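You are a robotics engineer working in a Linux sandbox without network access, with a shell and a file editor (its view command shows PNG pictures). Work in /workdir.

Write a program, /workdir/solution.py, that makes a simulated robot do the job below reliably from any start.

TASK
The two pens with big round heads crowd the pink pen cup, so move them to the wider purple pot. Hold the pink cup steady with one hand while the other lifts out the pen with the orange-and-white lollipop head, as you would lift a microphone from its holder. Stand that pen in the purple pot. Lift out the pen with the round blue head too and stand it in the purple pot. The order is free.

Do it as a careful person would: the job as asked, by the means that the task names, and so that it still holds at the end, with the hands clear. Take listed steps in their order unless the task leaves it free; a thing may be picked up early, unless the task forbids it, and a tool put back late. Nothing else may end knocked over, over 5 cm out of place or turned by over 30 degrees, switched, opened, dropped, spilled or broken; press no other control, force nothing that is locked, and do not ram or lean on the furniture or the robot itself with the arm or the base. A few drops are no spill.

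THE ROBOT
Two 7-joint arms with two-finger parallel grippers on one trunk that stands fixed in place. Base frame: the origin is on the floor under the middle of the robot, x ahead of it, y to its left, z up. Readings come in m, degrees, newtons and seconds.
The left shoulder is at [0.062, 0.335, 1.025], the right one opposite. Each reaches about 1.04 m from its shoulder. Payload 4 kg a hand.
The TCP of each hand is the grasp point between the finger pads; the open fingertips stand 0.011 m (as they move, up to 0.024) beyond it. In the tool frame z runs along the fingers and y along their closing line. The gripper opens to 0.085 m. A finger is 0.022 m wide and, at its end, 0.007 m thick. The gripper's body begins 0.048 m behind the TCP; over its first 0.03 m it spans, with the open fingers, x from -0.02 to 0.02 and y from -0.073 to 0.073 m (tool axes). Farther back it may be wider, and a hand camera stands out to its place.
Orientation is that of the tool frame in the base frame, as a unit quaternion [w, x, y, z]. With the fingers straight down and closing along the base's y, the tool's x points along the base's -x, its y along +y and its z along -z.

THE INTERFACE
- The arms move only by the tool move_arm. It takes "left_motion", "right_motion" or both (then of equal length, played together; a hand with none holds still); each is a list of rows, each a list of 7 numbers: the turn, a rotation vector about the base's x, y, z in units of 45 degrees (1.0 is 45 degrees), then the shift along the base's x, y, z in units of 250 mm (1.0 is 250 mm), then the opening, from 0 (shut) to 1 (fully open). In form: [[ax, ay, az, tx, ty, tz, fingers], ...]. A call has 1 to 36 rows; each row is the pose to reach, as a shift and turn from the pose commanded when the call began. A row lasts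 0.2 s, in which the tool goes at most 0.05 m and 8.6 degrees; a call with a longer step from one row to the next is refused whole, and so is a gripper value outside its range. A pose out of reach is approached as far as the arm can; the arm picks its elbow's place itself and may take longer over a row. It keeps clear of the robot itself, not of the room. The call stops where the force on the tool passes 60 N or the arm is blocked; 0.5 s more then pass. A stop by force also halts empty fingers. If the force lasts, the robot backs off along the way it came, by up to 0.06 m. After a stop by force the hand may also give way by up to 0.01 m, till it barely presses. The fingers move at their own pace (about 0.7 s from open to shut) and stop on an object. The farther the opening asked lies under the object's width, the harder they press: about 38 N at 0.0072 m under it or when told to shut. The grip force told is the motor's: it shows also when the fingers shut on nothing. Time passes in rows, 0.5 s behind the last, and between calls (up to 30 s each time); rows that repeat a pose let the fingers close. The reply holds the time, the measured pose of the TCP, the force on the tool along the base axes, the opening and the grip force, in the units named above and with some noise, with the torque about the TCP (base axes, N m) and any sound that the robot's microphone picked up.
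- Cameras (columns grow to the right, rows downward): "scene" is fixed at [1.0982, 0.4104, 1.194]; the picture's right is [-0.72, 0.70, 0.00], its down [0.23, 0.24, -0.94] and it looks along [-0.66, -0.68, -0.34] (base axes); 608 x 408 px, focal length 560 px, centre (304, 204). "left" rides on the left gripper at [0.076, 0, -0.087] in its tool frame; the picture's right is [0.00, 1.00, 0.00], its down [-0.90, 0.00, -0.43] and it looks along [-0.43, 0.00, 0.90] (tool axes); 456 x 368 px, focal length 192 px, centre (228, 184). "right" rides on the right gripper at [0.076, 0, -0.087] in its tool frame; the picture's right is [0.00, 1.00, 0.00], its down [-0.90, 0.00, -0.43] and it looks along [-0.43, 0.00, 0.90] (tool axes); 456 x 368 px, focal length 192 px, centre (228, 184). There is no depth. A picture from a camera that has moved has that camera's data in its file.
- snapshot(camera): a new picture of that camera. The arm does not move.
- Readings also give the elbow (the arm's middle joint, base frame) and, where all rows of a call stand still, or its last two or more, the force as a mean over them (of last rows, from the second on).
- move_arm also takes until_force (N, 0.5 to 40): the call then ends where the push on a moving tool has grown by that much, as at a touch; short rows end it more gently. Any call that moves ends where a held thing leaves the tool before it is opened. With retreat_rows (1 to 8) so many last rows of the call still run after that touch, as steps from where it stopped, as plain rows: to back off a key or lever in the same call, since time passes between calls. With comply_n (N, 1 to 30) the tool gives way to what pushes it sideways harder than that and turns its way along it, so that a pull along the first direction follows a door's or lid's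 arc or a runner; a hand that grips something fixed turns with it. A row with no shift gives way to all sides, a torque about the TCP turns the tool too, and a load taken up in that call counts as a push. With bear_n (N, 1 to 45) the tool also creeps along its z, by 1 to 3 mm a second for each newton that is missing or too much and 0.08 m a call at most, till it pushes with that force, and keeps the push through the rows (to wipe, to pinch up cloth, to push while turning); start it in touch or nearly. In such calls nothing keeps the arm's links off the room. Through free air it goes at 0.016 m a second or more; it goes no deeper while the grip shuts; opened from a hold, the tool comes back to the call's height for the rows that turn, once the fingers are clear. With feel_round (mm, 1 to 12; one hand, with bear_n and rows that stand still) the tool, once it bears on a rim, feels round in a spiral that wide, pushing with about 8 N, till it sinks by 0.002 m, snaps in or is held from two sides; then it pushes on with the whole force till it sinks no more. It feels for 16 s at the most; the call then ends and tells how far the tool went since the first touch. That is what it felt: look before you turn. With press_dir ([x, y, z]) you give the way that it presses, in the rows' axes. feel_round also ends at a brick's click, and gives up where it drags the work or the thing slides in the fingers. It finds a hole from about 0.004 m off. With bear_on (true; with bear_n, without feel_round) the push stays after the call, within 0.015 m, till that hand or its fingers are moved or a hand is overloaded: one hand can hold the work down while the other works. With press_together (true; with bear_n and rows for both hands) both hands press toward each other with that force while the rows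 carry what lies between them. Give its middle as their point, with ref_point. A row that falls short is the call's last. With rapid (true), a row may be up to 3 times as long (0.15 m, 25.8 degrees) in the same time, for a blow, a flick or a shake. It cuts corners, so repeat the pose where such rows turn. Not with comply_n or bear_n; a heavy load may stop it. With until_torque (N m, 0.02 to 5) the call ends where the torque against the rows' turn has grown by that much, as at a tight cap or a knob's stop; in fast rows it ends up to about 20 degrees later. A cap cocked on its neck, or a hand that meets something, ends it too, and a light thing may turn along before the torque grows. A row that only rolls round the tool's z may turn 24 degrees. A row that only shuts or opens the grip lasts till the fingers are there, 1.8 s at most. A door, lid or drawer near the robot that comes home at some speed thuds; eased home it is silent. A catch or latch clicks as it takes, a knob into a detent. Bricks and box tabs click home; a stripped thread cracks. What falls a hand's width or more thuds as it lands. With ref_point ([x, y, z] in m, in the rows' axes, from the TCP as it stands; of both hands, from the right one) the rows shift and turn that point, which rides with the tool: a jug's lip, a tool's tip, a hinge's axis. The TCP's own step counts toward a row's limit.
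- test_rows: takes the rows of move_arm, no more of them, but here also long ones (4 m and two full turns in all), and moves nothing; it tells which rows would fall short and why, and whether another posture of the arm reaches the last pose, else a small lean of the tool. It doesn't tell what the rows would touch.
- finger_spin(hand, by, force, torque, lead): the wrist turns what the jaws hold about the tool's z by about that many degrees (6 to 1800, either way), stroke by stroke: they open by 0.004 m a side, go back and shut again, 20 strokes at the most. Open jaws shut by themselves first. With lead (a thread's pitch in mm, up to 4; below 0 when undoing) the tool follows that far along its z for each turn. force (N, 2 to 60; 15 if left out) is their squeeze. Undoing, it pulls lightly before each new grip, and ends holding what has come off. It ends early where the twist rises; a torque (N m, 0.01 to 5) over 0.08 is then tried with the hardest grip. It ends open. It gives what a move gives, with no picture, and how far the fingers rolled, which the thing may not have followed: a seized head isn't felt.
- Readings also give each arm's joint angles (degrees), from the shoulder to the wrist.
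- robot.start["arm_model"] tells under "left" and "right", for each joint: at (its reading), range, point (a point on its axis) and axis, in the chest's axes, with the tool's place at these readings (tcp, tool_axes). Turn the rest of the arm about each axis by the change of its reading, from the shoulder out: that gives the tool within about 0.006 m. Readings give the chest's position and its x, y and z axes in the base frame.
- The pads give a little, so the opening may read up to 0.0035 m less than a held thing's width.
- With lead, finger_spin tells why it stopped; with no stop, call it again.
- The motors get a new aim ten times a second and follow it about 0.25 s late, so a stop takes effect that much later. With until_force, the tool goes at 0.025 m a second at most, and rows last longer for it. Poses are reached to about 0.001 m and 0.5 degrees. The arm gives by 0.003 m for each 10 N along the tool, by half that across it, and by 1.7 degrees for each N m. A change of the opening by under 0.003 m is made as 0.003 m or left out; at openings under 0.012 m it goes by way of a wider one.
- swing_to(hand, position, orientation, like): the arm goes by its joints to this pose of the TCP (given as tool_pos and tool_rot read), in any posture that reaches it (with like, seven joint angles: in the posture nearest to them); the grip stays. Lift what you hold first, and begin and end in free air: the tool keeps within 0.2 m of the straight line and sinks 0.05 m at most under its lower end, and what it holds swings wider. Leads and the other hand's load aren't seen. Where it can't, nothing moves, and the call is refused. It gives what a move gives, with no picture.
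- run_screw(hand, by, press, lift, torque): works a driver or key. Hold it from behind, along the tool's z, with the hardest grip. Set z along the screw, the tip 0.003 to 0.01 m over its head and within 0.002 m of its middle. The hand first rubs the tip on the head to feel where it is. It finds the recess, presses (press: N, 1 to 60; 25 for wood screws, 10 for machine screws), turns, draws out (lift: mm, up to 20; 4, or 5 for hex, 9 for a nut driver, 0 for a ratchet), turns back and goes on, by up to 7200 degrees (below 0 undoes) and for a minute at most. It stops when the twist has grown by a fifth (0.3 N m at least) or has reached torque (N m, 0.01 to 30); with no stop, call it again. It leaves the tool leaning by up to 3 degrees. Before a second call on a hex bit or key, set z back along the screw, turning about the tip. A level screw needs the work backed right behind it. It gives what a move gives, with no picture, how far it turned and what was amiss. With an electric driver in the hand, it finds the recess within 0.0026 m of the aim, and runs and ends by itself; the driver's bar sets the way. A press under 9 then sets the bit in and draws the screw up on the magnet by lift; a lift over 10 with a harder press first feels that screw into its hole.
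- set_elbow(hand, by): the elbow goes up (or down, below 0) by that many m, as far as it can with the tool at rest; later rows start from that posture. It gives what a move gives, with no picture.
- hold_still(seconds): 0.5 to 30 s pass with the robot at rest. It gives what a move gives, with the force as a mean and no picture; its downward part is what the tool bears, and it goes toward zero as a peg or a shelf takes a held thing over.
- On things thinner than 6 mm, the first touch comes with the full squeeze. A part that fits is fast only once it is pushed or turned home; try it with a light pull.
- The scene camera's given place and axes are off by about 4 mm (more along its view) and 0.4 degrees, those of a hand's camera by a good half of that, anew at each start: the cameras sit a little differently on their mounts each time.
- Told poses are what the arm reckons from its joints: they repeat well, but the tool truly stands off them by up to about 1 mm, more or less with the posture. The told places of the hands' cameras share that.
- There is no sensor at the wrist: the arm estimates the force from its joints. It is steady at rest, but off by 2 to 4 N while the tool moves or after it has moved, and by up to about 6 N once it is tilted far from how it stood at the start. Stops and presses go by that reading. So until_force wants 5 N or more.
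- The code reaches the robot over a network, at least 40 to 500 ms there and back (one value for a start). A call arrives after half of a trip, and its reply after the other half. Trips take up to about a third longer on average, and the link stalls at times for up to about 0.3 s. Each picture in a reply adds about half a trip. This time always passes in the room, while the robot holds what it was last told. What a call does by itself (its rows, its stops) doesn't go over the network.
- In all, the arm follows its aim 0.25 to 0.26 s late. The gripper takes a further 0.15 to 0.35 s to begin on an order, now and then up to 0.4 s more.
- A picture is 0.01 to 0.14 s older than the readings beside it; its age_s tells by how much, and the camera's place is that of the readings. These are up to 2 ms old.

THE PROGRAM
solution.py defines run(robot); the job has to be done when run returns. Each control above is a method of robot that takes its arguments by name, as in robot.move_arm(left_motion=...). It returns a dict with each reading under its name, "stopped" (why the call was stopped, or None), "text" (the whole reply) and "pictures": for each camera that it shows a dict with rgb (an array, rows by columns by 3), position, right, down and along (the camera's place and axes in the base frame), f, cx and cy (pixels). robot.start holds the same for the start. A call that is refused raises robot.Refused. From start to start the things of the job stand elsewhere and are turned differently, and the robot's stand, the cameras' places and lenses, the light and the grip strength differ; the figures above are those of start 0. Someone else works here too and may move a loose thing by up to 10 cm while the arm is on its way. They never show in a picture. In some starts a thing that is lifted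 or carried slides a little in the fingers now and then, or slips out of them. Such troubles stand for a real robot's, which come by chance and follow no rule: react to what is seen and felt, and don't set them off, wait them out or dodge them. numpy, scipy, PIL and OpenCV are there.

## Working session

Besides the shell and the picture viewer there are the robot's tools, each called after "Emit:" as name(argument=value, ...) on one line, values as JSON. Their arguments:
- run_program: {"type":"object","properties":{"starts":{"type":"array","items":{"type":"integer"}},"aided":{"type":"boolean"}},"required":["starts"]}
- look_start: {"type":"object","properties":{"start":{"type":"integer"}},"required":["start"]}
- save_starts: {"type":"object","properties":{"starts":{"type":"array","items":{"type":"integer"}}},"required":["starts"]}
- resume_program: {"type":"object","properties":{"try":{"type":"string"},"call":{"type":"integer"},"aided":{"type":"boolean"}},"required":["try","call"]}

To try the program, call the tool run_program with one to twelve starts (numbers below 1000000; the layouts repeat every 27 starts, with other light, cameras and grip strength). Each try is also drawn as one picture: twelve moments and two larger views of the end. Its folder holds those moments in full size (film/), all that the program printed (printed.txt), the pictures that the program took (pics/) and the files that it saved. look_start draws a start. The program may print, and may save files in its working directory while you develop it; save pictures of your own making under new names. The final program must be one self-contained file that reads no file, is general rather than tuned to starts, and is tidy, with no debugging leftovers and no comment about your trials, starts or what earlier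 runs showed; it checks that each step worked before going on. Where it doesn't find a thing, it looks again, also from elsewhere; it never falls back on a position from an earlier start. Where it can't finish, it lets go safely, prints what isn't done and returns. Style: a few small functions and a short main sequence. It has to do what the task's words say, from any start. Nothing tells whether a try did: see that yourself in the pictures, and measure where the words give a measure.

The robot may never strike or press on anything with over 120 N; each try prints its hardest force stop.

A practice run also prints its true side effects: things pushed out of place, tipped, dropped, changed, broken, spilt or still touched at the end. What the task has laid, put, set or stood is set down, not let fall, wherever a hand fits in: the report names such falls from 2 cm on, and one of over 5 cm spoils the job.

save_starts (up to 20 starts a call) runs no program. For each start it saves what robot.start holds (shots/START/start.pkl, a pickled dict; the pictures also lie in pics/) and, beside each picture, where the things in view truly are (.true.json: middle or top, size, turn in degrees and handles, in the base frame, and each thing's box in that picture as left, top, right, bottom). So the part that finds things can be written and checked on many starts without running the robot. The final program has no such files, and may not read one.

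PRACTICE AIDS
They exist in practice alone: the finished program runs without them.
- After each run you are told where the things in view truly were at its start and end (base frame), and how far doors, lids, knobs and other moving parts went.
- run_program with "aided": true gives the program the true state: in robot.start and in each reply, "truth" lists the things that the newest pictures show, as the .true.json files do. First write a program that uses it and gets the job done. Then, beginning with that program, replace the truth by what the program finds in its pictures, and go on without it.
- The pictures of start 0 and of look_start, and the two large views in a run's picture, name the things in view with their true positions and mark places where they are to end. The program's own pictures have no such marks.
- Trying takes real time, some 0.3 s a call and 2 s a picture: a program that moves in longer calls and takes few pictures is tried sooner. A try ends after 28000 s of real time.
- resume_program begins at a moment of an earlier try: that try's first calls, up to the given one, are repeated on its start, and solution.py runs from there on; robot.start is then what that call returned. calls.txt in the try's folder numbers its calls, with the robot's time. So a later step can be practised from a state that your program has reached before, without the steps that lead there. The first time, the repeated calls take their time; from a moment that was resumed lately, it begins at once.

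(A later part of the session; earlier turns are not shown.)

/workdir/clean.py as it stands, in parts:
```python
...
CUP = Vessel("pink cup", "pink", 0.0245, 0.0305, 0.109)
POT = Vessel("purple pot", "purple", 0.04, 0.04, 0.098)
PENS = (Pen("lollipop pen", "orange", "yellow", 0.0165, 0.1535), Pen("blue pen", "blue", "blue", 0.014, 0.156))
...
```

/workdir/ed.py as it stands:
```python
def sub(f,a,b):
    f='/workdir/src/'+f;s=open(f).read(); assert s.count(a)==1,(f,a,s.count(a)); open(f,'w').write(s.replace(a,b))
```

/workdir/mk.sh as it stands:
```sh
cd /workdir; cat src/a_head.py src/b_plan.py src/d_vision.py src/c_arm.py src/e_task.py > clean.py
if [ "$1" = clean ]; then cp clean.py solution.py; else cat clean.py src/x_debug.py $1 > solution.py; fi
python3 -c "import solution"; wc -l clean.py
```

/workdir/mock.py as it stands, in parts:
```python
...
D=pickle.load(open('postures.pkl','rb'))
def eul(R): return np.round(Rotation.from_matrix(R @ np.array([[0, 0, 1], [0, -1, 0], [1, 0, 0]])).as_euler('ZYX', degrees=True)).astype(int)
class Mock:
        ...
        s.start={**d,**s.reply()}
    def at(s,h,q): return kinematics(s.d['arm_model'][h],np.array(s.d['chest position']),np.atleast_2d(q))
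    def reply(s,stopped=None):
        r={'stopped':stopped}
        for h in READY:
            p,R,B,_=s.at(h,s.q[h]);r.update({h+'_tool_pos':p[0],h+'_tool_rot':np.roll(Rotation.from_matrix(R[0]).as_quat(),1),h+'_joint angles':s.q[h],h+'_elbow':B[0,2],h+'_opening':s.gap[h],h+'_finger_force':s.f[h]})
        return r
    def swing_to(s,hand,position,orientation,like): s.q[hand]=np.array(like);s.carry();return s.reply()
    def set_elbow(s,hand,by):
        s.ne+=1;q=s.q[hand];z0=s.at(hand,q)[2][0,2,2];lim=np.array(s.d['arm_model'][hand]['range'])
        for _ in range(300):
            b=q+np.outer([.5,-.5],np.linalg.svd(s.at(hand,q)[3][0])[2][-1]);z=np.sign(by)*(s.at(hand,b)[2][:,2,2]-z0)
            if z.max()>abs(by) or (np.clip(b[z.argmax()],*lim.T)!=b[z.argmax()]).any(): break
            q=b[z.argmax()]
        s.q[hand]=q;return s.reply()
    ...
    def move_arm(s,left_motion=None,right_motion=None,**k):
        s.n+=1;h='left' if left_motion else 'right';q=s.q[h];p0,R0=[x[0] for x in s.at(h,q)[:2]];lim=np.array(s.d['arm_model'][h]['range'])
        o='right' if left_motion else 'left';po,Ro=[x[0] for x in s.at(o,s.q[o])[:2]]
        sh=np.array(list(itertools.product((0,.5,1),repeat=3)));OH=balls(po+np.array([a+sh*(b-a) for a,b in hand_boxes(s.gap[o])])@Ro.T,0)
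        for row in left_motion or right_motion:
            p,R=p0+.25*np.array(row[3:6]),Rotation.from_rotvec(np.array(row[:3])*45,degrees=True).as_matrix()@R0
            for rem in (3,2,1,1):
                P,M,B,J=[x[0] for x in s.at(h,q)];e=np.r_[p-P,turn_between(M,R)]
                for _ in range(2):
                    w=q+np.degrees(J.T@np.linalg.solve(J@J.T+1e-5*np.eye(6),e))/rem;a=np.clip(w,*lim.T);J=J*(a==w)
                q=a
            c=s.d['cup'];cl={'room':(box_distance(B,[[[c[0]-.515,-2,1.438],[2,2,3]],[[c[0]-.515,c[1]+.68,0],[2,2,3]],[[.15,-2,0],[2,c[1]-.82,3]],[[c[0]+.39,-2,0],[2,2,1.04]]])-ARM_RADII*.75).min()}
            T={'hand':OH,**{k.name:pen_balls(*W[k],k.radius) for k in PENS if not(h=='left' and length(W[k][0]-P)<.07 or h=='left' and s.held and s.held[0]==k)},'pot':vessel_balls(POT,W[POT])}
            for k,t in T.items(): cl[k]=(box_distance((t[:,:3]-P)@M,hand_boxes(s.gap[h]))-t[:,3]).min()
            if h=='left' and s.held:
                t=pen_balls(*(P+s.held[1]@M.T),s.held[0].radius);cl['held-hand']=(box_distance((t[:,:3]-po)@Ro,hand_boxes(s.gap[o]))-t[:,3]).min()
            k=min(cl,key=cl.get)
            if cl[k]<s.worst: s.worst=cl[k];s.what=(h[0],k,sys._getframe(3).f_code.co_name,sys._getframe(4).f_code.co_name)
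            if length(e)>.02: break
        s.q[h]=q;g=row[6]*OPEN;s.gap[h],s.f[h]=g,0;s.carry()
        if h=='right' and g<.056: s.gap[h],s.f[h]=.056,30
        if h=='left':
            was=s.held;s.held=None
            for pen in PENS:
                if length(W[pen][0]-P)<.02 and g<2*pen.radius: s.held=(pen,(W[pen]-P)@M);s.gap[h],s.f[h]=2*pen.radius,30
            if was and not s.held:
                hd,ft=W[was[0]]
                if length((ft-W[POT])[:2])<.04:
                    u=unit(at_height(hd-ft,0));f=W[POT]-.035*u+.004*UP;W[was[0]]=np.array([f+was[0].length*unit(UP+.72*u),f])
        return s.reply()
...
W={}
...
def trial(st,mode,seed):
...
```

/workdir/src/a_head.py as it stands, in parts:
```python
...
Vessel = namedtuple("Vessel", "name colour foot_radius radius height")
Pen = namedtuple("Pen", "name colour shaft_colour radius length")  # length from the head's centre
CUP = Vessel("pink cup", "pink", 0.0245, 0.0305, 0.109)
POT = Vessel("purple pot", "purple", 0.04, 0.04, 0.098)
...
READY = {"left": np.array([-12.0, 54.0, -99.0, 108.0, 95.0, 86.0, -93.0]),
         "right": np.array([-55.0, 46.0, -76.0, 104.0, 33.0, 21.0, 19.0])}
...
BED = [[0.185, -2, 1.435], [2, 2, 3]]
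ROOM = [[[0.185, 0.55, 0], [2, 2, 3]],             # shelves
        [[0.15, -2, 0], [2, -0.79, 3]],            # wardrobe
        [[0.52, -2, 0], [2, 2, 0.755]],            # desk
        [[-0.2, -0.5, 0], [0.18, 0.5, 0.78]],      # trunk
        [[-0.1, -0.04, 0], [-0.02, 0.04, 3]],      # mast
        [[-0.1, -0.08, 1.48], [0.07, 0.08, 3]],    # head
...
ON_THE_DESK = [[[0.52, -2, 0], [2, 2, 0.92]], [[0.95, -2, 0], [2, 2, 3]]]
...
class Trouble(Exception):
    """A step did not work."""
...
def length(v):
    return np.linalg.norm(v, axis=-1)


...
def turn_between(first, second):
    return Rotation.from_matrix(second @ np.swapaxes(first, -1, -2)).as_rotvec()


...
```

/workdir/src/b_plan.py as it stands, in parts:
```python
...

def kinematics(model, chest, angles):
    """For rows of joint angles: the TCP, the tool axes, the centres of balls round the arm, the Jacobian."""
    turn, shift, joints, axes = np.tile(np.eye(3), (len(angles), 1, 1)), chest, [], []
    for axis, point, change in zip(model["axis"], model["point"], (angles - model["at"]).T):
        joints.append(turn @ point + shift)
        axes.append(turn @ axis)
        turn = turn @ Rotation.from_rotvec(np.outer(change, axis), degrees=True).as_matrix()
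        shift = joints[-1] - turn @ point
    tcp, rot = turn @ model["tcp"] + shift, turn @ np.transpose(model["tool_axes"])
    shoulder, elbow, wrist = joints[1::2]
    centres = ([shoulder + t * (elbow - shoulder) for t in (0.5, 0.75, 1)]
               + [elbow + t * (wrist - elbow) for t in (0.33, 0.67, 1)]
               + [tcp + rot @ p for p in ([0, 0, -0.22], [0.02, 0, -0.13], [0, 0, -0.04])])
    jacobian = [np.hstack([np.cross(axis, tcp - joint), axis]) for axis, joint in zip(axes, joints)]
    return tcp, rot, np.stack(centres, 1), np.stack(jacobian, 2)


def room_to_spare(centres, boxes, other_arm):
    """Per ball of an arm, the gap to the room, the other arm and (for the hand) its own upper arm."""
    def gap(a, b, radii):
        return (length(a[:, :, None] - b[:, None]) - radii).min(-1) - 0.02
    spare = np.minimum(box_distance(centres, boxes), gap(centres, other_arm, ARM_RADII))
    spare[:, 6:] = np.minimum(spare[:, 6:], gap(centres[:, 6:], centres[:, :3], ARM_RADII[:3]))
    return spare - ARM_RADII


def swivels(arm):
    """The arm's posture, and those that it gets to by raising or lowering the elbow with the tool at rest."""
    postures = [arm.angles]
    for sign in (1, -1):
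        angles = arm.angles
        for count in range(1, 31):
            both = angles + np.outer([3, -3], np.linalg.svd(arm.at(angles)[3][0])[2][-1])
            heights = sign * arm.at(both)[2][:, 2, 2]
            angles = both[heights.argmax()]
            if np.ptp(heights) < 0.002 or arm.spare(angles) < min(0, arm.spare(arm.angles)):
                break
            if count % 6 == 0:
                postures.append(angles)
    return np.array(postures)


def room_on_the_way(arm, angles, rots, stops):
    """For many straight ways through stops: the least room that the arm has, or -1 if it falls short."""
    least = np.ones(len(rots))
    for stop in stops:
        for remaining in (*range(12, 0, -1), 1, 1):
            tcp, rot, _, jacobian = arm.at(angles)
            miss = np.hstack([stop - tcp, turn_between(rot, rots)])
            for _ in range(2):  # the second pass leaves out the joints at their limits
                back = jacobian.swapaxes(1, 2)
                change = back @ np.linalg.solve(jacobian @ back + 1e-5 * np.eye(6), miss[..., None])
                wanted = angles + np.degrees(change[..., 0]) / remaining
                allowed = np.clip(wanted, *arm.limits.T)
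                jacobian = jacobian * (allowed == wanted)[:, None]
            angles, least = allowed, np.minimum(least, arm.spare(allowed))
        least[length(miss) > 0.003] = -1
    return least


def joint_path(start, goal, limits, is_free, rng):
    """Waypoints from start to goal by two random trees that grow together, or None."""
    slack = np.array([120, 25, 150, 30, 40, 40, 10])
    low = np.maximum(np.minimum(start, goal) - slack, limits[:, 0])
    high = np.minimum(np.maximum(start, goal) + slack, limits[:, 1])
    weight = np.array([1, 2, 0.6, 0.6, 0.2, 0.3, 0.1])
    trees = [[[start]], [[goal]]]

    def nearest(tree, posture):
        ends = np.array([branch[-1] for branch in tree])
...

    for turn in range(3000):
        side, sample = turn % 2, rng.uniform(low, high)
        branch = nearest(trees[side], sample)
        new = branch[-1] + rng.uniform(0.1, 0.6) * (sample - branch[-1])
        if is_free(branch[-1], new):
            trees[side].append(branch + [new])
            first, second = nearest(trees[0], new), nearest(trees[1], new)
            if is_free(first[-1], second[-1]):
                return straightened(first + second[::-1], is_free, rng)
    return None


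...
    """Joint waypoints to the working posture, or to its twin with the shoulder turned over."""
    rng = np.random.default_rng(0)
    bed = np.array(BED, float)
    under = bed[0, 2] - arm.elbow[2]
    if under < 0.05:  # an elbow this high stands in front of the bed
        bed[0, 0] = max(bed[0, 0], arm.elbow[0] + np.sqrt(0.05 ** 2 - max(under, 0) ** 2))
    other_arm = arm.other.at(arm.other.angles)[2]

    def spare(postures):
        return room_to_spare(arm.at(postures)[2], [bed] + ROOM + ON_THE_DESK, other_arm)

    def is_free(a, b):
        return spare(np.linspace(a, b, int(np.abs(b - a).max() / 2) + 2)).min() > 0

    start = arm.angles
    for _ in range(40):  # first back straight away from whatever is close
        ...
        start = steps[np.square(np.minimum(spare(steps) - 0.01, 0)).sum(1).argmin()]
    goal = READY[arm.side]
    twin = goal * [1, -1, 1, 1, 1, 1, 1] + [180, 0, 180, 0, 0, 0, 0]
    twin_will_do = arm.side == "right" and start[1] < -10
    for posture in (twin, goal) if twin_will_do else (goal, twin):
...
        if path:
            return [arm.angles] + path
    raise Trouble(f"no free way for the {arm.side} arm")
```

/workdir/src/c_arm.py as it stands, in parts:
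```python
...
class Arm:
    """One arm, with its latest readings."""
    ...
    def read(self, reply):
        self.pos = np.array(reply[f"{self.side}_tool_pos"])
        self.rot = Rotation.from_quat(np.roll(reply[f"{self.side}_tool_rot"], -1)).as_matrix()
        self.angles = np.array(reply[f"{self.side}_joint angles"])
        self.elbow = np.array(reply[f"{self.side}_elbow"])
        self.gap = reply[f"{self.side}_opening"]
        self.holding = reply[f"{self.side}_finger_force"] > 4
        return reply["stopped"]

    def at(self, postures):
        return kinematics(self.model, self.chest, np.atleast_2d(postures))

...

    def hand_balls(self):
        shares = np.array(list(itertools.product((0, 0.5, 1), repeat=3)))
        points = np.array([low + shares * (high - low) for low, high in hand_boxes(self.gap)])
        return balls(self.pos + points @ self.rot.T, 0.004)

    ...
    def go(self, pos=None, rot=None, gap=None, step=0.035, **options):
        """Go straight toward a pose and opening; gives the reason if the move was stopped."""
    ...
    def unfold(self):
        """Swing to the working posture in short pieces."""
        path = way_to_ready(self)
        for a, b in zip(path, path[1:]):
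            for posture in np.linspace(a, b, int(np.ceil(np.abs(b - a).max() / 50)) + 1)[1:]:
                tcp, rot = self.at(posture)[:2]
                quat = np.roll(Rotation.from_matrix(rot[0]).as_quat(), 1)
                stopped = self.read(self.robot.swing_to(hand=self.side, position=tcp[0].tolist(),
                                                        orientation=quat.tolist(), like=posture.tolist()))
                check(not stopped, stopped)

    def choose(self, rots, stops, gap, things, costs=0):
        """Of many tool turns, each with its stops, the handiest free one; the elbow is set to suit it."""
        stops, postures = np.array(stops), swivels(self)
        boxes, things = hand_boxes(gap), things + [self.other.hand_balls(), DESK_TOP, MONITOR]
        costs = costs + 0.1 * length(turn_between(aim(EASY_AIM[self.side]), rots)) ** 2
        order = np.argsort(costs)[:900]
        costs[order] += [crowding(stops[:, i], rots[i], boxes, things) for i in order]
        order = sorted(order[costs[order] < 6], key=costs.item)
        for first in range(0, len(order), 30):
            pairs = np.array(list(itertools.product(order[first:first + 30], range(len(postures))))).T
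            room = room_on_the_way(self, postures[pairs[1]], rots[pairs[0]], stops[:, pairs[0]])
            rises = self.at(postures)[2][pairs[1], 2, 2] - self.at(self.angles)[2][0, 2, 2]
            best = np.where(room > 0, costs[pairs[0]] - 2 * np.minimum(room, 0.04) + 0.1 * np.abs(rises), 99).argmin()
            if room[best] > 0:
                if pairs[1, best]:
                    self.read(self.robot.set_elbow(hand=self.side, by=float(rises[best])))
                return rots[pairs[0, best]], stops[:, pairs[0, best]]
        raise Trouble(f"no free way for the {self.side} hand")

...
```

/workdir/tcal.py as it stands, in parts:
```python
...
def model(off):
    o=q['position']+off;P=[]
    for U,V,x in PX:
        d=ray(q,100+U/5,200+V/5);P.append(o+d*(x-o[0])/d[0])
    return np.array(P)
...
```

```bash
cd /workdir && python3 - <<'E'
from ed import sub
s=open('src/b_plan.py').read()
a=s.index('def kinematics');b=s.index('def room_to_spare')
s=s[:a]+'''def kinematics(model, chest, angles):
    """For rows of joint angles: the TCP, the tool axes, the centres of balls round the arm, the Jacobian."""
    turn, shift, joints, axes = np.tile(np.eye(3), (len(angles), 1, 1)), chest, [], []
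    changes = ((angles - model["at"]).T[..., None] * np.array(model["axis"])[:, None]).reshape(-1, 3)
    changes = Rotation.from_rotvec(changes, degrees=True).as_matrix().reshape(7, -1, 3, 3)
    for axis, point, change in zip(model["axis"], model["point"], changes):
        joints.append(turn @ point + shift)
        axes.append(turn @ axis)
        turn = turn @ change
        shift = joints[-1] - turn @ point
    tcp, rot = turn @ model["tcp"] + shift, turn @ np.transpose(model["tool_axes"])
    shoulder, elbow, wrist = joints[1::2]
    centres = ([shoulder + t * (elbow - shoulder) for t in (0.5, 0.75, 1)]
               + [elbow + t * (wrist - elbow) for t in (0.33, 0.67, 1)]
               + [tcp + rot @ p for p in ([0, 0, -0.22], [0.02, 0, -0.13], [0, 0, -0.04])])
    jacobian = np.dstack([np.cross(axes, tcp - joints), axes]).transpose(1, 2, 0)
    return Postures(angles, tcp, rot, elbow, np.stack(centres, 1), jacobian)


'''+s[b:]
a=s.index('def swivels');b=s.index('def joint_path')
s=s[:a]+'''def ease(arm, postures):
    """Per posture, the arm's gap to the room; it also falls as the elbow straightens or a joint nears its limit."""
    room = room_to_spare(postures.centres, [BED] + ROOM, arm.other.now.centres)[:, :6].min(1)
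    play = np.minimum(postures.angles - arm.limits[:, 0], arm.limits[:, 1] - postures.angles).min(1) + 1
    return np.minimum(room, np.minimum(play, postures.angles[:, 3] - 17) / 400)


def swivels(arm):
    """The arm's posture, and those that it gets to by raising or lowering the elbow with the tool at rest."""
    found, least = [arm.angles], min(0, *ease(arm, arm.now))
    for sign in (1, -1):
        posture = arm.now
        for count in range(1, 25):
            both = arm.at(posture.angles + np.outer([4, -4], np.linalg.svd(posture.jacobian[0])[2][-1]))
            posture = arm.at(both.angles[np.argmax(sign * both.elbow[:, 2])])
            if np.ptp(both.elbow[:, 2]) < 0.003 or ease(arm, posture)[0] < least:
                break
            if count % 4 == 0:
                found.append(posture.angles[0])
    return arm.at(found)


def ease_on_the_way(arm, angles, rots, stops):
    """For many straight ways through stops, the arm's least ease; -1 where it falls short."""
    posture, least = arm.at(angles), np.ones(len(rots))
    pos, rot = posture.tcp, posture.rot
    for stop in stops:
        for remaining in range(12, 0, -1):
            pos = pos + (stop - pos) / remaining
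            rot = Rotation.from_rotvec(turn_between(rot, rots) / remaining).as_matrix() @ rot
            free = np.ones((len(rots), 7))
            for _ in range(2):  # the second pass leaves out the joints that came to their limits
                miss = np.hstack([pos - posture.tcp, turn_between(posture.rot, rot)])[..., None]
                back = posture.jacobian.swapaxes(1, 2) * free[..., None]
                change = back @ np.linalg.solve(posture.jacobian @ back + 1e-5 * np.eye(6), miss)
                wanted = posture.angles + np.degrees(change[..., 0])
                posture = arm.at(np.clip(wanted, *arm.limits.T))
                free = posture.angles == wanted
            least = np.minimum(least, np.where(length(pos - posture.tcp) < 0.002, ease(arm, posture), -1))
    return least - min(0, *ease(arm, arm.now))


'''+s[b:]
s=s.replace("    other_arm = arm.other.at(arm.other.angles)[2]\n","").replace("room_to_spare(arm.at(postures)[2], [bed] + ROOM + ON_THE_DESK, other_arm)","room_to_spare(arm.at(angles).centres, [bed] + ROOM + ON_THE_DESK, arm.other.now.centres)").replace("def spare(postures)","def spare(angles)")
open('src/b_plan.py','w').write(s)
s=open('src/c_arm.py').read()
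a=s.index('    def spare');b=s.index('    def hand_balls')
s=s[:a]+s[b:]
a=s.index('        for first in range');b=s.index('        raise Trouble(f"no free way')
s=s[:a]+'''        rises = postures.elbow[:, 2] - postures.elbow[0, 2]
        for first in range(0, len(order), 30):
            turn, elbow = np.transpose(list(itertools.product(order[first:first + 30], range(len(rises)))))
            least = ease_on_the_way(self, postures.angles[elbow], rots[turn], stops[:, turn])
            total = costs[turn] - 2 * np.minimum(least, 0.03) + 0.1 * np.abs(rises[elbow])
            best = np.where(least > 0, total, np.inf).argmin()
            if least[best] > 0:
                if elbow[best]:
                    self.read(self.robot.set_elbow(hand=self.side, by=float(rises[elbow[best]])))
                return rots[turn[best]], stops[:, turn[best]]
'''+s[b:]
s=s.replace('''        self.elbow = np.array(reply[f"{self.side}_elbow"])
''','''        self.now = self.at(self.angles)
''').replace('''                tcp, rot = self.at(posture)[:2]
                quat = np.roll(Rotation.from_matrix(rot[0]).as_quat(), 1)
                stopped = self.read(self.robot.swing_to(hand=self.side, position=tcp[0].tolist(),
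                                                        orientation=quat.tolist(), like=posture.tolist()))
''','''                posture = self.at(angles)
                quat = np.roll(Rotation.from_matrix(posture.rot[0]).as_quat(), 1)
                stopped = self.read(self.robot.swing_to(hand=self.side, position=posture.tcp[0].tolist(),
                                                        orientation=quat.tolist(), like=angles.tolist()))
''').replace('for posture in np.linspace(a, b','for angles in np.linspace(a, b').replace('''def at(self, postures):
        return kinematics(self.model, self.chest, np.atleast_2d(postures))''','''def at(self, angles):
        return kinematics(self.model, self.chest, np.atleast_2d(angles))''')
open('src/c_arm.py','w').write(s)
sub('b_plan.py','''    bed = np.array(BED, float)
    under = bed[0, 2] - arm.elbow[2]''','''    bed, elbow = np.array(BED, float), arm.now.elbow[0]
    under = bed[0, 2] - elbow[2]''')
sub('b_plan.py','arm.elbow[0] +','elbow[0] +')
sub('a_head.py','CUP = Vessel(','Postures = namedtuple("Postures", "angles tcp rot elbow centres jacobian")\nCUP = Vessel(')
s=open('mock.py').read()
s=s.replace("def at(s,h,q): return kinematics(s.d['arm_model'][h],np.array(s.d['chest position']),np.atleast_2d(q))","def at(s,h,q): k=kinematics(s.d['arm_model'][h],np.array(s.d['chest position']),np.atleast_2d(q));return k.tcp,k.rot,k.centres,k.jacobian")
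s=s.replace("""                for _ in range(2):
                    w=q+np.degrees(J.T@np.linalg.solve(J@J.T+1e-5*np.eye(6),e))/rem;a=np.clip(w,*lim.T);J=J*(a==w)
                q=a""","""                w=q+np.degrees(J.T@np.linalg.solve(J@J.T+1e-5*np.eye(6),e))/rem;a=np.clip(w,*lim.T)
                if (a!=w).any(): e2=J@np.radians(w-a);J=J*(a==w);a=np.clip(a+np.degrees(J.T@np.linalg.solve(J@J.T+1e-5*np.eye(6),e2)),*lim.T)
                q=a""")
open('mock.py','w').write(s)
E
sh mk.sh; python3 - <<'E'
import sys;sys.argv=['x'];exec(open('/workdir/mock.py').read().split("if __name__")[0])
print(max(np.abs(Arm(Mock(d),h).now.elbow[0]-d[h+'_elbow']).max() for d in D.values() for h in READY))
E
export OMP_NUM_THREADS=1; (python3 mock.py slid "list(range(27))+[248,254]" & python3 mock.py plain "list(range(27))+[248,254]"; wait)
```

```text
734 clean.py
0.0009493269756540301
slid 4 4 ok  n92 e3 worst 4 ('l', 'held-hand', 'lift_pen', 'move_pen') 31s cup[0.75 0.02] pot[0.921 0.043] ['Trouble: the right arm fell short']
slid 16 16 ok TWIN n83 e11 worst 4 ('l', 'held-hand', 'lift_pen', 'move_pen') 38s cup[ 0.8  -0.08] pot[0.99  0.035] ['Trouble: the right arm fell short']
plain 16 16 ok TWIN n83 e13 worst 8 ('r', 'blue pen', 'move_pen', 'run') 41s cup[ 0.8  -0.08] pot[0.99  0.035] ['Trouble: the right arm fell short']
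plain 19 19 ok  n84 e4 worst 8 ('r', 'blue pen', 'move_pen', 'run') 28s cup[ 0.75 -0.08] pot[0.942 0.133] ['Trouble: the left arm fell short']
Still running in the background as job /tmp/bash_jobs.1000/0b37beccccdb (pid 3710).
```

```bash
cd /workdir && tail -n +7 /tmp/bash_jobs.1000/0b37beccccdb/stdout; cat > t4.py <<'E'
import sys;A=sys.argv;exec(open('/workdir/mock.py').read().split("if __name__")[0]);V=1
import builtins
mv=Arm.move
def move(s,pos,rot=None,gap=None,step=.035):
    q=s.angles;p=s.pos;R=s.rot
    try: mv(s,pos,rot,gap,step)
    except Trouble: builtins.print(sys._getframe(1).f_code.co_name,sys._getframe(2).f_code.co_name,q.round(),p,eul(R),'->',pos,None if rot is None else eul(rot),'got',s.pos,s.angles.round());raise
Arm.move=move
trial(int(A[2]),A[1],int(A[2]))
E
export OMP_NUM_THREADS=1; python3 t4.py slid 4 & python3 t4.py plain 19; python3 t4.py plain 16; wait
```

```text
slid 248 248 ok TWIN n82 e8 worst 4 ('l', 'held-hand', 'lift_pen', 'move_pen') 26s cup[ 0.75 -0.03] pot[0.694 0.096] ['Trouble: the left arm fell short']
slid 254 254 ok TWIN n58 e5 worst -1 ('l', 'hand', 'stand_pen', 'move_pen') 23s cup[ 0.8  -0.08] pot[0.878 0.108] []
slid 29 of 29
plain 254 254 ok TWIN n90 e11 worst 8 ('r', 'blue pen', 'move_pen', 'run') 32s cup[ 0.8  -0.08] pot[0.878 0.108] ['Trouble: the left arm fell short', 'Trouble: the right arm fell short']
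plain 29 of 29
face look [-10.  51. -33.  78.  82.   3. -52.] [0.854 0.141 0.971] [-26  32   2] -> [0.848 0.167 0.97 ] [-20  20   0] got [0.851 0.154 0.972] [ 11.  46.   7.  86.  48. -23. -42.]
plain 19 19 ok  n84 e4 worst 8 ('r', 'blue pen', 'move_pen', 'run') 29s cup[ 0.75 -0.08] pot[0.942 0.133] ['Trouble: the left arm fell short']
face make_room [  2.  55. -40. 104. -15. -56.  39.] [ 0.752 -0.019  0.97 ] [20 12  0] -> [ 0.77  -0.205  0.97 ] [70 12  0] got [ 0.763 -0.135  0.97 ] [-40.  85. -82.  91.  64.   5.  21.]
face carry_to_pot [ -18.   97. -117.   34.   46.   61.   72.] [ 0.859 -0.126  0.97 ] [70 12  0] -> [ 0.752 -0.019  0.97 ] [20 12  0] got [ 0.806 -0.073  0.97 ] [-24.  69. -57.  87.  50. -18.  12.]
face make_room [-24.  69. -57.  87.  50. -18.  12.] [ 0.806 -0.073  0.97 ] [45 12  0] -> [ 0.807 -0.234  0.97 ] [70 12  0] got [ 0.805 -0.106  0.971] [-34.  88. -86.  82.  77.   9.  11.]
slid 4 4 ok  n92 e3 worst 4 ('l', 'held-hand', 'move', 'lift_pen') 32s cup[0.75 0.02] pot[0.921 0.043] ['Trouble: the right arm fell short']
face make_room [ 23.  54. -15.  87. -33. -48.  31.] [0.813 0.004 0.97 ] [10 12  0] -> [ 0.86 -0.19  0.97] [60 12  0] got [ 0.848 -0.142  0.97 ] [-27.  70. -53.  74. 104. -21. -42.]
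plain 16 16 ok TWIN n83 e13 worst 8 ('r', 'blue pen', 'move_pen', 'run') 32s cup[ 0.8  -0.08] pot[0.99  0.035] ['Trouble: the right arm fell short']
```

```bash
cd /workdir && python3 - <<'E'
import sys;sys.argv=['x'];exec(open('/workdir/mock.py').read().split("if __name__")[0])
a=Arm(Mock(D[0]),'left')
for q in ([-5,86,-70,42,88,14,-27],[-10,51,-33,78,82,3,-52],[162,-102,77,17,34,81,94],[162,-102,77,30,34,81,94],[-3,75,-82,33,77,31,-11],[-14,75,-65,63,112,15,-62],[-34,88,-86,82,77,9,11],[-40,85,-82,91,64,5,21]): print(q,np.linalg.svd(a.at(np.array(q,float)).jacobian[0])[1][-1].round(3))
# real moves against the model
import re,glob
E=[]
for f in glob.glob('runs/01[15]*/log.txt'):
    last={}
    for l in open(f):
        m=re.match(r'[\d.]+ (\w+) (\w) .*q\[([^\]]*)\]',l)
        if not m: continue
        h={'l':'left','r':'right'}[m[2]];q=np.array(m[3].split(),float)
        if m[1]=='move_' and h in last and np.abs(q-last[h]).max()>10:
            k=Mock(D[0]);W.update({CUP:np.zeros(3),POT:np.zeros(3),**{p:np.ones((2,3)) for p in PENS}});k.q[h]=last[h];L,R=Arm(k,'left'),Arm(k,'right');L.other,R.other=R,L;a=L if h=='left' else R;a.read(k.reply());t=a.at(q)
            (lambda:(lambda:a.go(t.tcp[0],t.rot[0]))())();E.append((length(a.now.elbow-t.elbow)[0].round(3),f[5:16],h,last[h].tolist(),q.tolist(),a.angles.round().tolist()))
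        last[h]=q
E.sort();print(len(E),[E[int(len(E)*p)][0] for p in(.5,.9,.97)]);[print(*e) for e in E[-6:]]
E
grep -h -B1 set_e runs/015_start9/log.txt runs/015_start14/log.txt| cut -c1-130 | head -12
```

```text
[-5, 86, -70, 42, 88, 14, -27] 0.039
[-10, 51, -33, 78, 82, 3, -52] 0.023
[162, -102, 77, 17, 34, 81, 94] 0.037
[162, -102, 77, 30, 34, 81, 94] 0.068
[-3, 75, -82, 33, 77, 31, -11] 0.063
[-14, 75, -65, 63, 112, 15, -62] 0.051
[-34, 88, -86, 82, 77, 9, 11] 0.056
[-40, 85, -82, 91, 64, 5, 21] 0.082
414 [np.float64(0.002), np.float64(0.031), np.float64(0.073)]
0.12 015_start3/ right [-23.0, 106.0, -105.0, 124.0, 166.0, 74.0, -64.0] [-28.0, 75.0, -38.0, 44.0, 138.0, -77.0, -72.0] [-44.0, 76.0, -72.0, 99.0, 112.0, -9.0, -32.0]
0.134 015_start9/ right [-43.0, 113.0, -156.0, 59.0, 69.0, 104.0, 60.0] [-42.0, 111.0, -118.0, 99.0, 66.0, 52.0, 38.0] [-27.0, 124.0, -147.0, 100.0, 85.0, 76.0, 30.0]
0.33 015_start16 right [-18.0, 97.0, -112.0, 40.0, 48.0, 47.0, 66.0] [28.0, 54.0, -7.0, 88.0, -32.0, -46.0, 25.0] [-20.0, 73.0, -59.0, 75.0, 50.0, -12.0, 13.0]
0.359 015_start1/ right [156.0, -99.0, 54.0, 33.0, 52.0, 71.0, 74.0] [170.0, -52.0, 141.0, 113.0, -4.0, -56.0, 33.0] [139.0, -93.0, 87.0, 92.0, 113.0, 16.0, -20.0]
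0.366 015_start1/ right [155.0, -98.0, 57.0, 34.0, 49.0, 70.0, 74.0] [173.0, -51.0, 146.0, 113.0, -1.0, -56.0, 26.0] [137.0, -90.0, 90.0, 91.0, 30.0, 12.0, 59.0]
0.408 015_start16 right [-16.0, 100.0, -127.0, 39.0, 64.0, 52.0, 62.0] [16.0, 52.0, -11.0, 92.0, -7.0, -42.0, 13.0] [-24.0, 96.0, -100.0, 78.0, 129.0, 24.0, -30.0]
  fit_vessel purple pot v[0, 1] [0.616 0.064 0.73 ] 0.686 (0.3s)
27.3 set_e r [ 0.637 -0.242  1.022] [43 40 -1] g85.1 f0 F[1 0 0] el[ 0.25 -0.63  1.26] q[-56  58 -90 104  62  32  -5]  
29.5 move_ r [ 0.654 -0.388  0.971] [80 20  0] g85.1 f0 F[ 2  0 -1] el[ 0.3  -0.67  0.98] q[ -53   96 -114   57   41   86   72]  
31.5 set_e l [0.543 0.067 1.032] [-10  48  -2] g85.1 f0 F[ 0 -1  2] el[0.46 0.37 1.16] q[  -4   72 -117  108  108  112  -89]  
34.0 move_ l [ 0.606 -0.096  0.969] [-20  30   0] g85.1 f0 F[ 2 -1  2] el[0.46 0.29 1.14] q[  7  75 -89 103 136  88 -93]  
35.9 set_e r [ 0.654 -0.388  0.97 ] [80 20  0] g85.1 f0 F[1 0 0] el[ 0.34 -0.62  0.91] q[ -44  106 -144   57   67  100   61]  
--
71.8 move_ l [0.61  0.03  1.071] [-22  49   2] g32.7 f16 F[ 1 -1  0] el[0.29 0.38 1.37] q[-11  35 -70  92  68  49 -55]  
73.2 set_e r [ 0.631 -0.403  0.97 ] [80 12  0] g85.1 f0 F[ 2  0 -1] el[ 0.33 -0.61  0.86] q[ -43  113 -156   59   69  104   60]  
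--
  fit_vessel purple pot v[7, 8] [0.616 0.064 0.73 ] 0.673 (0.1s)
82.2 set_e l [0.609 0.03  1.07 ] [-23  49   2] g32.7 f16 F[0 0 1] el[0.36 0.42 1.3 ] q[-14  49 -90  92  85  67 -61]  
```

```bash
cd /workdir && cat mk.sh && cat src/a_head.py src/b_plan.py
```

```text
cd /workdir; cat src/a_head.py src/b_plan.py src/d_vision.py src/c_arm.py src/e_task.py > clean.py
if [ "$1" = clean ]; then cp clean.py solution.py; else cat clean.py src/x_debug.py $1 > solution.py; fi
python3 -c "import solution"; wc -l clean.py
"""Move the two big-headed pens from the pink cup to the purple pot.

The right hand holds the cup while the left hand takes each pen by its head.
All places come from the hand cameras. Lengths are in m, angles in degrees.
"""
import contextlib
import itertools
from collections import namedtuple

import cv2
import numpy as np
from scipy.ndimage import map_coordinates
from scipy.spatial.transform import Rotation

Vessel = namedtuple("Vessel", "name colour foot_radius radius height")
Pen = namedtuple("Pen", "name colour shaft_colour radius length")  # length from the head's centre
Postures = namedtuple("Postures", "angles tcp rot elbow centres jacobian")
CUP = Vessel("pink cup", "pink", 0.0245, 0.0305, 0.109)
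POT = Vessel("purple pot", "purple", 0.04, 0.04, 0.098)
PENS = (Pen("lollipop pen", "orange", "yellow", 0.0165, 0.1535), Pen("blue pen", "blue", "blue", 0.014, 0.156))
THIN_PEN_COLOURS, SHAFT_RADIUS = ("lilac", "black"), 0.0048
# Hue, its tolerance, and the chroma that counts in full, in the plane (log R/G, log B/G).
COLOURS = {"pink": (42, 38, 0.17), "purple": (68, 25, 0.4), "lilac": (68, 22, 0.3),
           "blue": (142, 30, 0.6), "orange": (-28, 40, 0.2), "yellow": (-77, 25, 0.5)}
UP = np.array([0.0, 0.0, 1.0])
DESK, HOLD_HEIGHT, LOOK_HEIGHT, CARRY_HEIGHT = 0.73, 0.795, 0.97, 1.07

OPEN = 0.085
HEAD_DEPTH = 0.011  # a gripped head's centre lies this far beyond the TCP
# Working postures: elbow low and outward, hand camera on top and facing the desk.
READY = {"left": np.array([-12.0, 54.0, -99.0, 108.0, 95.0, 86.0, -93.0]),
         "right": np.array([-55.0, 46.0, -76.0, 104.0, 33.0, 21.0, 19.0])}
EASY_AIM = {"left": (-20, 30, 0), "right": (80, 12, 0)}
ARM_RADII = np.array([0.06, 0.06, 0.085, 0.06, 0.06, 0.065, 0.05, 0.085, 0.08])
# Edges of the open gripper's right half as its camera sees them (tool frame, mm).
GRIPPER_EDGES = [[(11, 48.4, 6.4), (11, 41.5, 6.4)], [(11, 41.5, 6.4), (-8, 42.7, 9.1)],
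                 [(-11, 42.8, 6.6), (-11, 43.8, -26.2)], [(13.5, 34.1, -43.4), (13.5, 23, -56.7)],
                 [(14.5, 14.6, -53.3), (14.5, 14.5, -51)], [(14.5, 14.5, -51), (14.5, 7.5, -51)],
                 [(14.5, 7.5, -51), (14.5, 0.4, -52.9)]]
# Boxes (two corners) that the arms keep out of, wherever the robot stands at the desk.
BED = [[0.185, -2, 1.435], [2, 2, 3]]
ROOM = [[[0.185, 0.55, 0], [2, 2, 3]],             # shelves
        [[0.15, -2, 0], [2, -0.79, 3]],            # wardrobe
        [[0.52, -2, 0], [2, 2, 0.755]],            # desk
        [[-0.2, -0.5, 0], [0.18, 0.5, 0.78]],      # trunk
        [[-0.1, -0.04, 0], [-0.02, 0.04, 3]],      # mast
        [[-0.1, -0.08, 1.48], [0.07, 0.08, 3]],    # head
        [[0, 0.27, 0], [0.12, 0.4, 1.09]],         # shoulders
        [[0, -0.4, 0], [0.12, -0.27, 1.09]]]
ON_THE_DESK = [[[0.52, -2, 0], [2, 2, 0.92]], [[0.95, -2, 0], [2, 2, 3]]]
# Balls (centre and radius) so large that they serve as planes.
DESK_TOP, MONITOR = np.array([[0.8, 0, DESK - 1000, 1000]]), np.array([[1001.08, 0, 1, 1000]])


class Trouble(Exception):
    """A step did not work."""


def check(condition, complaint):
    if not condition:
        raise Trouble(complaint)


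# ---------------------------------------------------------------- geometry

def length(v):
    return np.linalg.norm(v, axis=-1)


def unit(v):
    return v / length(v)[..., None]


def at_height(points, height):
    return points * [1, 1, 0] + height * UP


def aim(angles):
    """Tool axes for (yaw, dip, roll); at zero the fingers point ahead and the camera is on top."""
    return Rotation.from_euler("ZYX", angles, degrees=True).as_matrix() @ [[0, 0, 1], [0, -1, 0], [1, 0, 0]]


def aims(yaws, dips, rolls=(0,)):
    return aim(list(itertools.product(yaws, dips, rolls)))


def turn_between(first, second):
    return Rotation.from_matrix(second @ np.swapaxes(first, -1, -2)).as_rotvec()


def tilt_to(direction):
    """The smallest turn that takes the vertical to a direction."""
    return Rotation.align_vectors([direction], [UP])[0].as_matrix()


def drawn_back(pos, rot):
    return pos - 0.065 * rot[..., 2] + 0.015 * UP


def box_distance(points, boxes):
    """Signed distance from each point to the nearest of the boxes."""
    boxes = np.asarray(boxes, float)
    past = np.abs(points[..., None, :] - boxes.mean(1)) - np.abs(boxes[:, 1] - boxes[:, 0]) / 2
    return (length(np.maximum(past, 0)) + np.minimum(past.max(-1), 0)).min(-1)


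def circle(radius, count):
    angle = np.arange(count) * 2 * np.pi / count
    return radius * np.stack([np.cos(angle), np.sin(angle), 0 * angle], 1)


def balls(centres, radius):
    centres = np.reshape(centres, (-1, 3))
    return np.column_stack([centres, np.full(len(centres), radius)])


def pen_balls(head, foot, radius):
    return np.vstack([balls(head, radius), balls(np.linspace(head, foot, 24), SHAFT_RADIUS)])


def vessel_balls(vessel, foot):
    return balls([foot + circle(vessel.radius, 24) + share * vessel.height * UP for share in (0.4, 0.7, 1)], 0.002)


def hand_boxes(gap):
    """Boxes in the tool frame round a hand with this opening."""
    side = gap / 2
    tip = np.sqrt(0.057 ** 2 - (side - 0.006) ** 2) - 0.033
    jaw = np.array([[(-0.011, side, tip - 0.04), (0.011, side + 0.009, tip)],
                    [(-0.02, side + 0.002, -0.05), (0.02, side + 0.032, tip - 0.036)],
                    [(-0.02, 0, -0.1), (0.02, max(0.066, side + 0.031), -0.045)]])
    body = [[(-0.04, -0.04, -0.22), (0.04, 0.04, -0.095)], [(-0.045, -0.045, -0.34), (0.045, 0.045, -0.22)],
            [(-0.056, -0.02, -0.118), (0.097, 0.02, -0.08)], [(0.03, -0.046, -0.16), (0.08, 0.046, -0.135)]]
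    return np.concatenate([jaw, jaw * [1, -1, 1], body])


def crowding(stops, rot, boxes, things):
    """A cost that rises steeply as the hand, at any of its stops, comes near things made of balls."""
    gaps = [(box_distance((thing[:, :3] - stops[:, None]) @ rot, boxes) - thing[:, 3]).min() for thing in things]
    return np.exp(-np.array(gaps) / 0.005).sum()


# ---------------------------------------------------------------- postures

def kinematics(model, chest, angles):
    """For rows of joint angles: the TCP, the tool axes, the centres of balls round the arm, the Jacobian."""
    turn, shift, joints, axes = np.tile(np.eye(3), (len(angles), 1, 1)), chest, [], []
    changes = ((angles - model["at"]).T[..., None] * np.array(model["axis"])[:, None]).reshape(-1, 3)
    changes = Rotation.from_rotvec(changes, degrees=True).as_matrix().reshape(7, -1, 3, 3)
    for axis, point, change in zip(model["axis"], model["point"], changes):
        joints.append(turn @ point + shift)
        axes.append(turn @ axis)
        turn = turn @ change
        shift = joints[-1] - turn @ point
    tcp, rot = turn @ model["tcp"] + shift, turn @ np.transpose(model["tool_axes"])
    shoulder, elbow, wrist = joints[1::2]
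    centres = ([shoulder + t * (elbow - shoulder) for t in (0.5, 0.75, 1)]
               + [elbow + t * (wrist - elbow) for t in (0.33, 0.67, 1)]
               + [tcp + rot @ p for p in ([0, 0, -0.22], [0.02, 0, -0.13], [0, 0, -0.04])])
    jacobian = np.dstack([np.cross(axes, tcp - joints), axes]).transpose(1, 2, 0)
    return Postures(angles, tcp, rot, elbow, np.stack(centres, 1), jacobian)


def room_to_spare(centres, boxes, other_arm):
    """Per ball of an arm, the gap to the room, the other arm and (for the hand) its own upper arm."""
    def gap(a, b, radii):
        return (length(a[:, :, None] - b[:, None]) - radii).min(-1) - 0.02
    spare = np.minimum(box_distance(centres, boxes), gap(centres, other_arm, ARM_RADII))
    spare[:, 6:] = np.minimum(spare[:, 6:], gap(centres[:, 6:], centres[:, :3], ARM_RADII[:3]))
    return spare - ARM_RADII


def ease(arm, postures):
    """Per posture, the arm's gap to the room; it also falls as the elbow straightens or a joint nears its limit."""
    room = room_to_spare(postures.centres, [BED] + ROOM, arm.other.now.centres)[:, :6].min(1)
    play = np.minimum(postures.angles - arm.limits[:, 0], arm.limits[:, 1] - postures.angles).min(1) + 1
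    return np.minimum(room, np.minimum(play, postures.angles[:, 3] - 17) / 400)


def swivels(arm):
    """The arm's posture, and those that it gets to by raising or lowering the elbow with the tool at rest."""
    found, least = [arm.angles], min(0, *ease(arm, arm.now))
    for sign in (1, -1):
        posture = arm.now
        for count in range(1, 25):
            both = arm.at(posture.angles + np.outer([4, -4], np.linalg.svd(posture.jacobian[0])[2][-1]))
            posture = arm.at(both.angles[np.argmax(sign * both.elbow[:, 2])])
            if np.ptp(both.elbow[:, 2]) < 0.003 or ease(arm, posture)[0] < least:
                break
            if count % 4 == 0:
                found.append(posture.angles[0])
    return arm.at(found)


def ease_on_the_way(arm, angles, rots, stops):
    """For many straight ways through stops, the arm's least ease; -1 where it falls short."""
    posture, least = arm.at(angles), np.ones(len(rots))
    pos, rot = posture.tcp, posture.rot
    for stop in stops:
        for remaining in range(12, 0, -1):
            pos = pos + (stop - pos) / remaining
            rot = Rotation.from_rotvec(turn_between(rot, rots) / remaining).as_matrix() @ rot
            free = np.ones((len(rots), 7))
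            for _ in range(2):  # the second pass leaves out the joints that came to their limits
                miss = np.hstack([pos - posture.tcp, turn_between(posture.rot, rot)])[..., None]
                back = posture.jacobian.swapaxes(1, 2) * free[..., None]
                change = back @ np.linalg.solve(posture.jacobian @ back + 1e-5 * np.eye(6), miss)
                wanted = posture.angles + np.degrees(change[..., 0])
                posture = arm.at(np.clip(wanted, *arm.limits.T))
                free = posture.angles == wanted
            least = np.minimum(least, np.where(length(pos - posture.tcp) < 0.002, ease(arm, posture), -1))
    return least - min(0, *ease(arm, arm.now))


def joint_path(start, goal, limits, is_free, rng):
    """Waypoints from start to goal by two random trees that grow together, or None."""
    slack = np.array([120, 25, 150, 30, 40, 40, 10])
    low = np.maximum(np.minimum(start, goal) - slack, limits[:, 0])
    high = np.minimum(np.maximum(start, goal) + slack, limits[:, 1])
    weight = np.array([1, 2, 0.6, 0.6, 0.2, 0.3, 0.1])
    trees = [[[start]], [[goal]]]

    def nearest(tree, posture):
        ends = np.array([branch[-1] for branch in tree])
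        return tree[length((ends - posture) * weight).argmin()]

    for turn in range(3000):
        side, sample = turn % 2, rng.uniform(low, high)
        branch = nearest(trees[side], sample)
        new = branch[-1] + rng.uniform(0.1, 0.6) * (sample - branch[-1])
        if is_free(branch[-1], new):
            trees[side].append(branch + [new])
            first, second = nearest(trees[0], new), nearest(trees[1], new)
            if is_free(first[-1], second[-1]):
                return straightened(first + second[::-1], is_free, rng)
    return None


def straightened(path, is_free, rng):
    """Drop waypoints, or draw them toward their neighbours, as long as the way stays free."""
    for _ in range(300):
        if len(path) < 3:
            break
        i = rng.integers(1, len(path) - 1)
        before, after = path[i - 1], path[i + 1]
        drawn = path[i] + rng.random(7) ** 2 * ((before + after) / 2 - path[i])
        if is_free(before, after):
            del path[i]
        elif is_free(before, drawn) and is_free(drawn, after):
            path[i] = drawn
    return path


def way_to_ready(arm):
    """Joint waypoints to the working posture, or to its twin with the shoulder turned over."""
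    rng = np.random.default_rng(0)
    bed, elbow = np.array(BED, float), arm.now.elbow[0]
    under = bed[0, 2] - elbow[2]
    if under < 0.05:  # an elbow this high stands in front of the bed
        bed[0, 0] = max(bed[0, 0], elbow[0] + np.sqrt(0.05 ** 2 - max(under, 0) ** 2))

    def spare(angles):
        return room_to_spare(arm.at(angles).centres, [bed] + ROOM + ON_THE_DESK, arm.other.now.centres)

    def is_free(a, b):
        return spare(np.linspace(a, b, int(np.abs(b - a).max() / 2) + 2)).min() > 0

    start = arm.angles
    for _ in range(40):  # first back straight away from whatever is close
        if spare(start).min() > 0.002:
            break
        steps = start + 1.5 * unit(rng.normal(size=(400, 7)) * [1, 1, 1, 1, 0, 0, 0])
        start = steps[np.square(np.minimum(spare(steps) - 0.01, 0)).sum(1).argmin()]
    goal = READY[arm.side]
    twin = goal * [1, -1, 1, 1, 1, 1, 1] + [180, 0, 180, 0, 0, 0, 0]
    twin_will_do = arm.side == "right" and start[1] < -10
    for posture in (twin, goal) if twin_will_do else (goal, twin):
        path = joint_path(start, posture, arm.limits + [4, -4], is_free, rng)
        if path:
            return [arm.angles] + path
    raise Trouble(f"no free way for the {arm.side} arm")
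```

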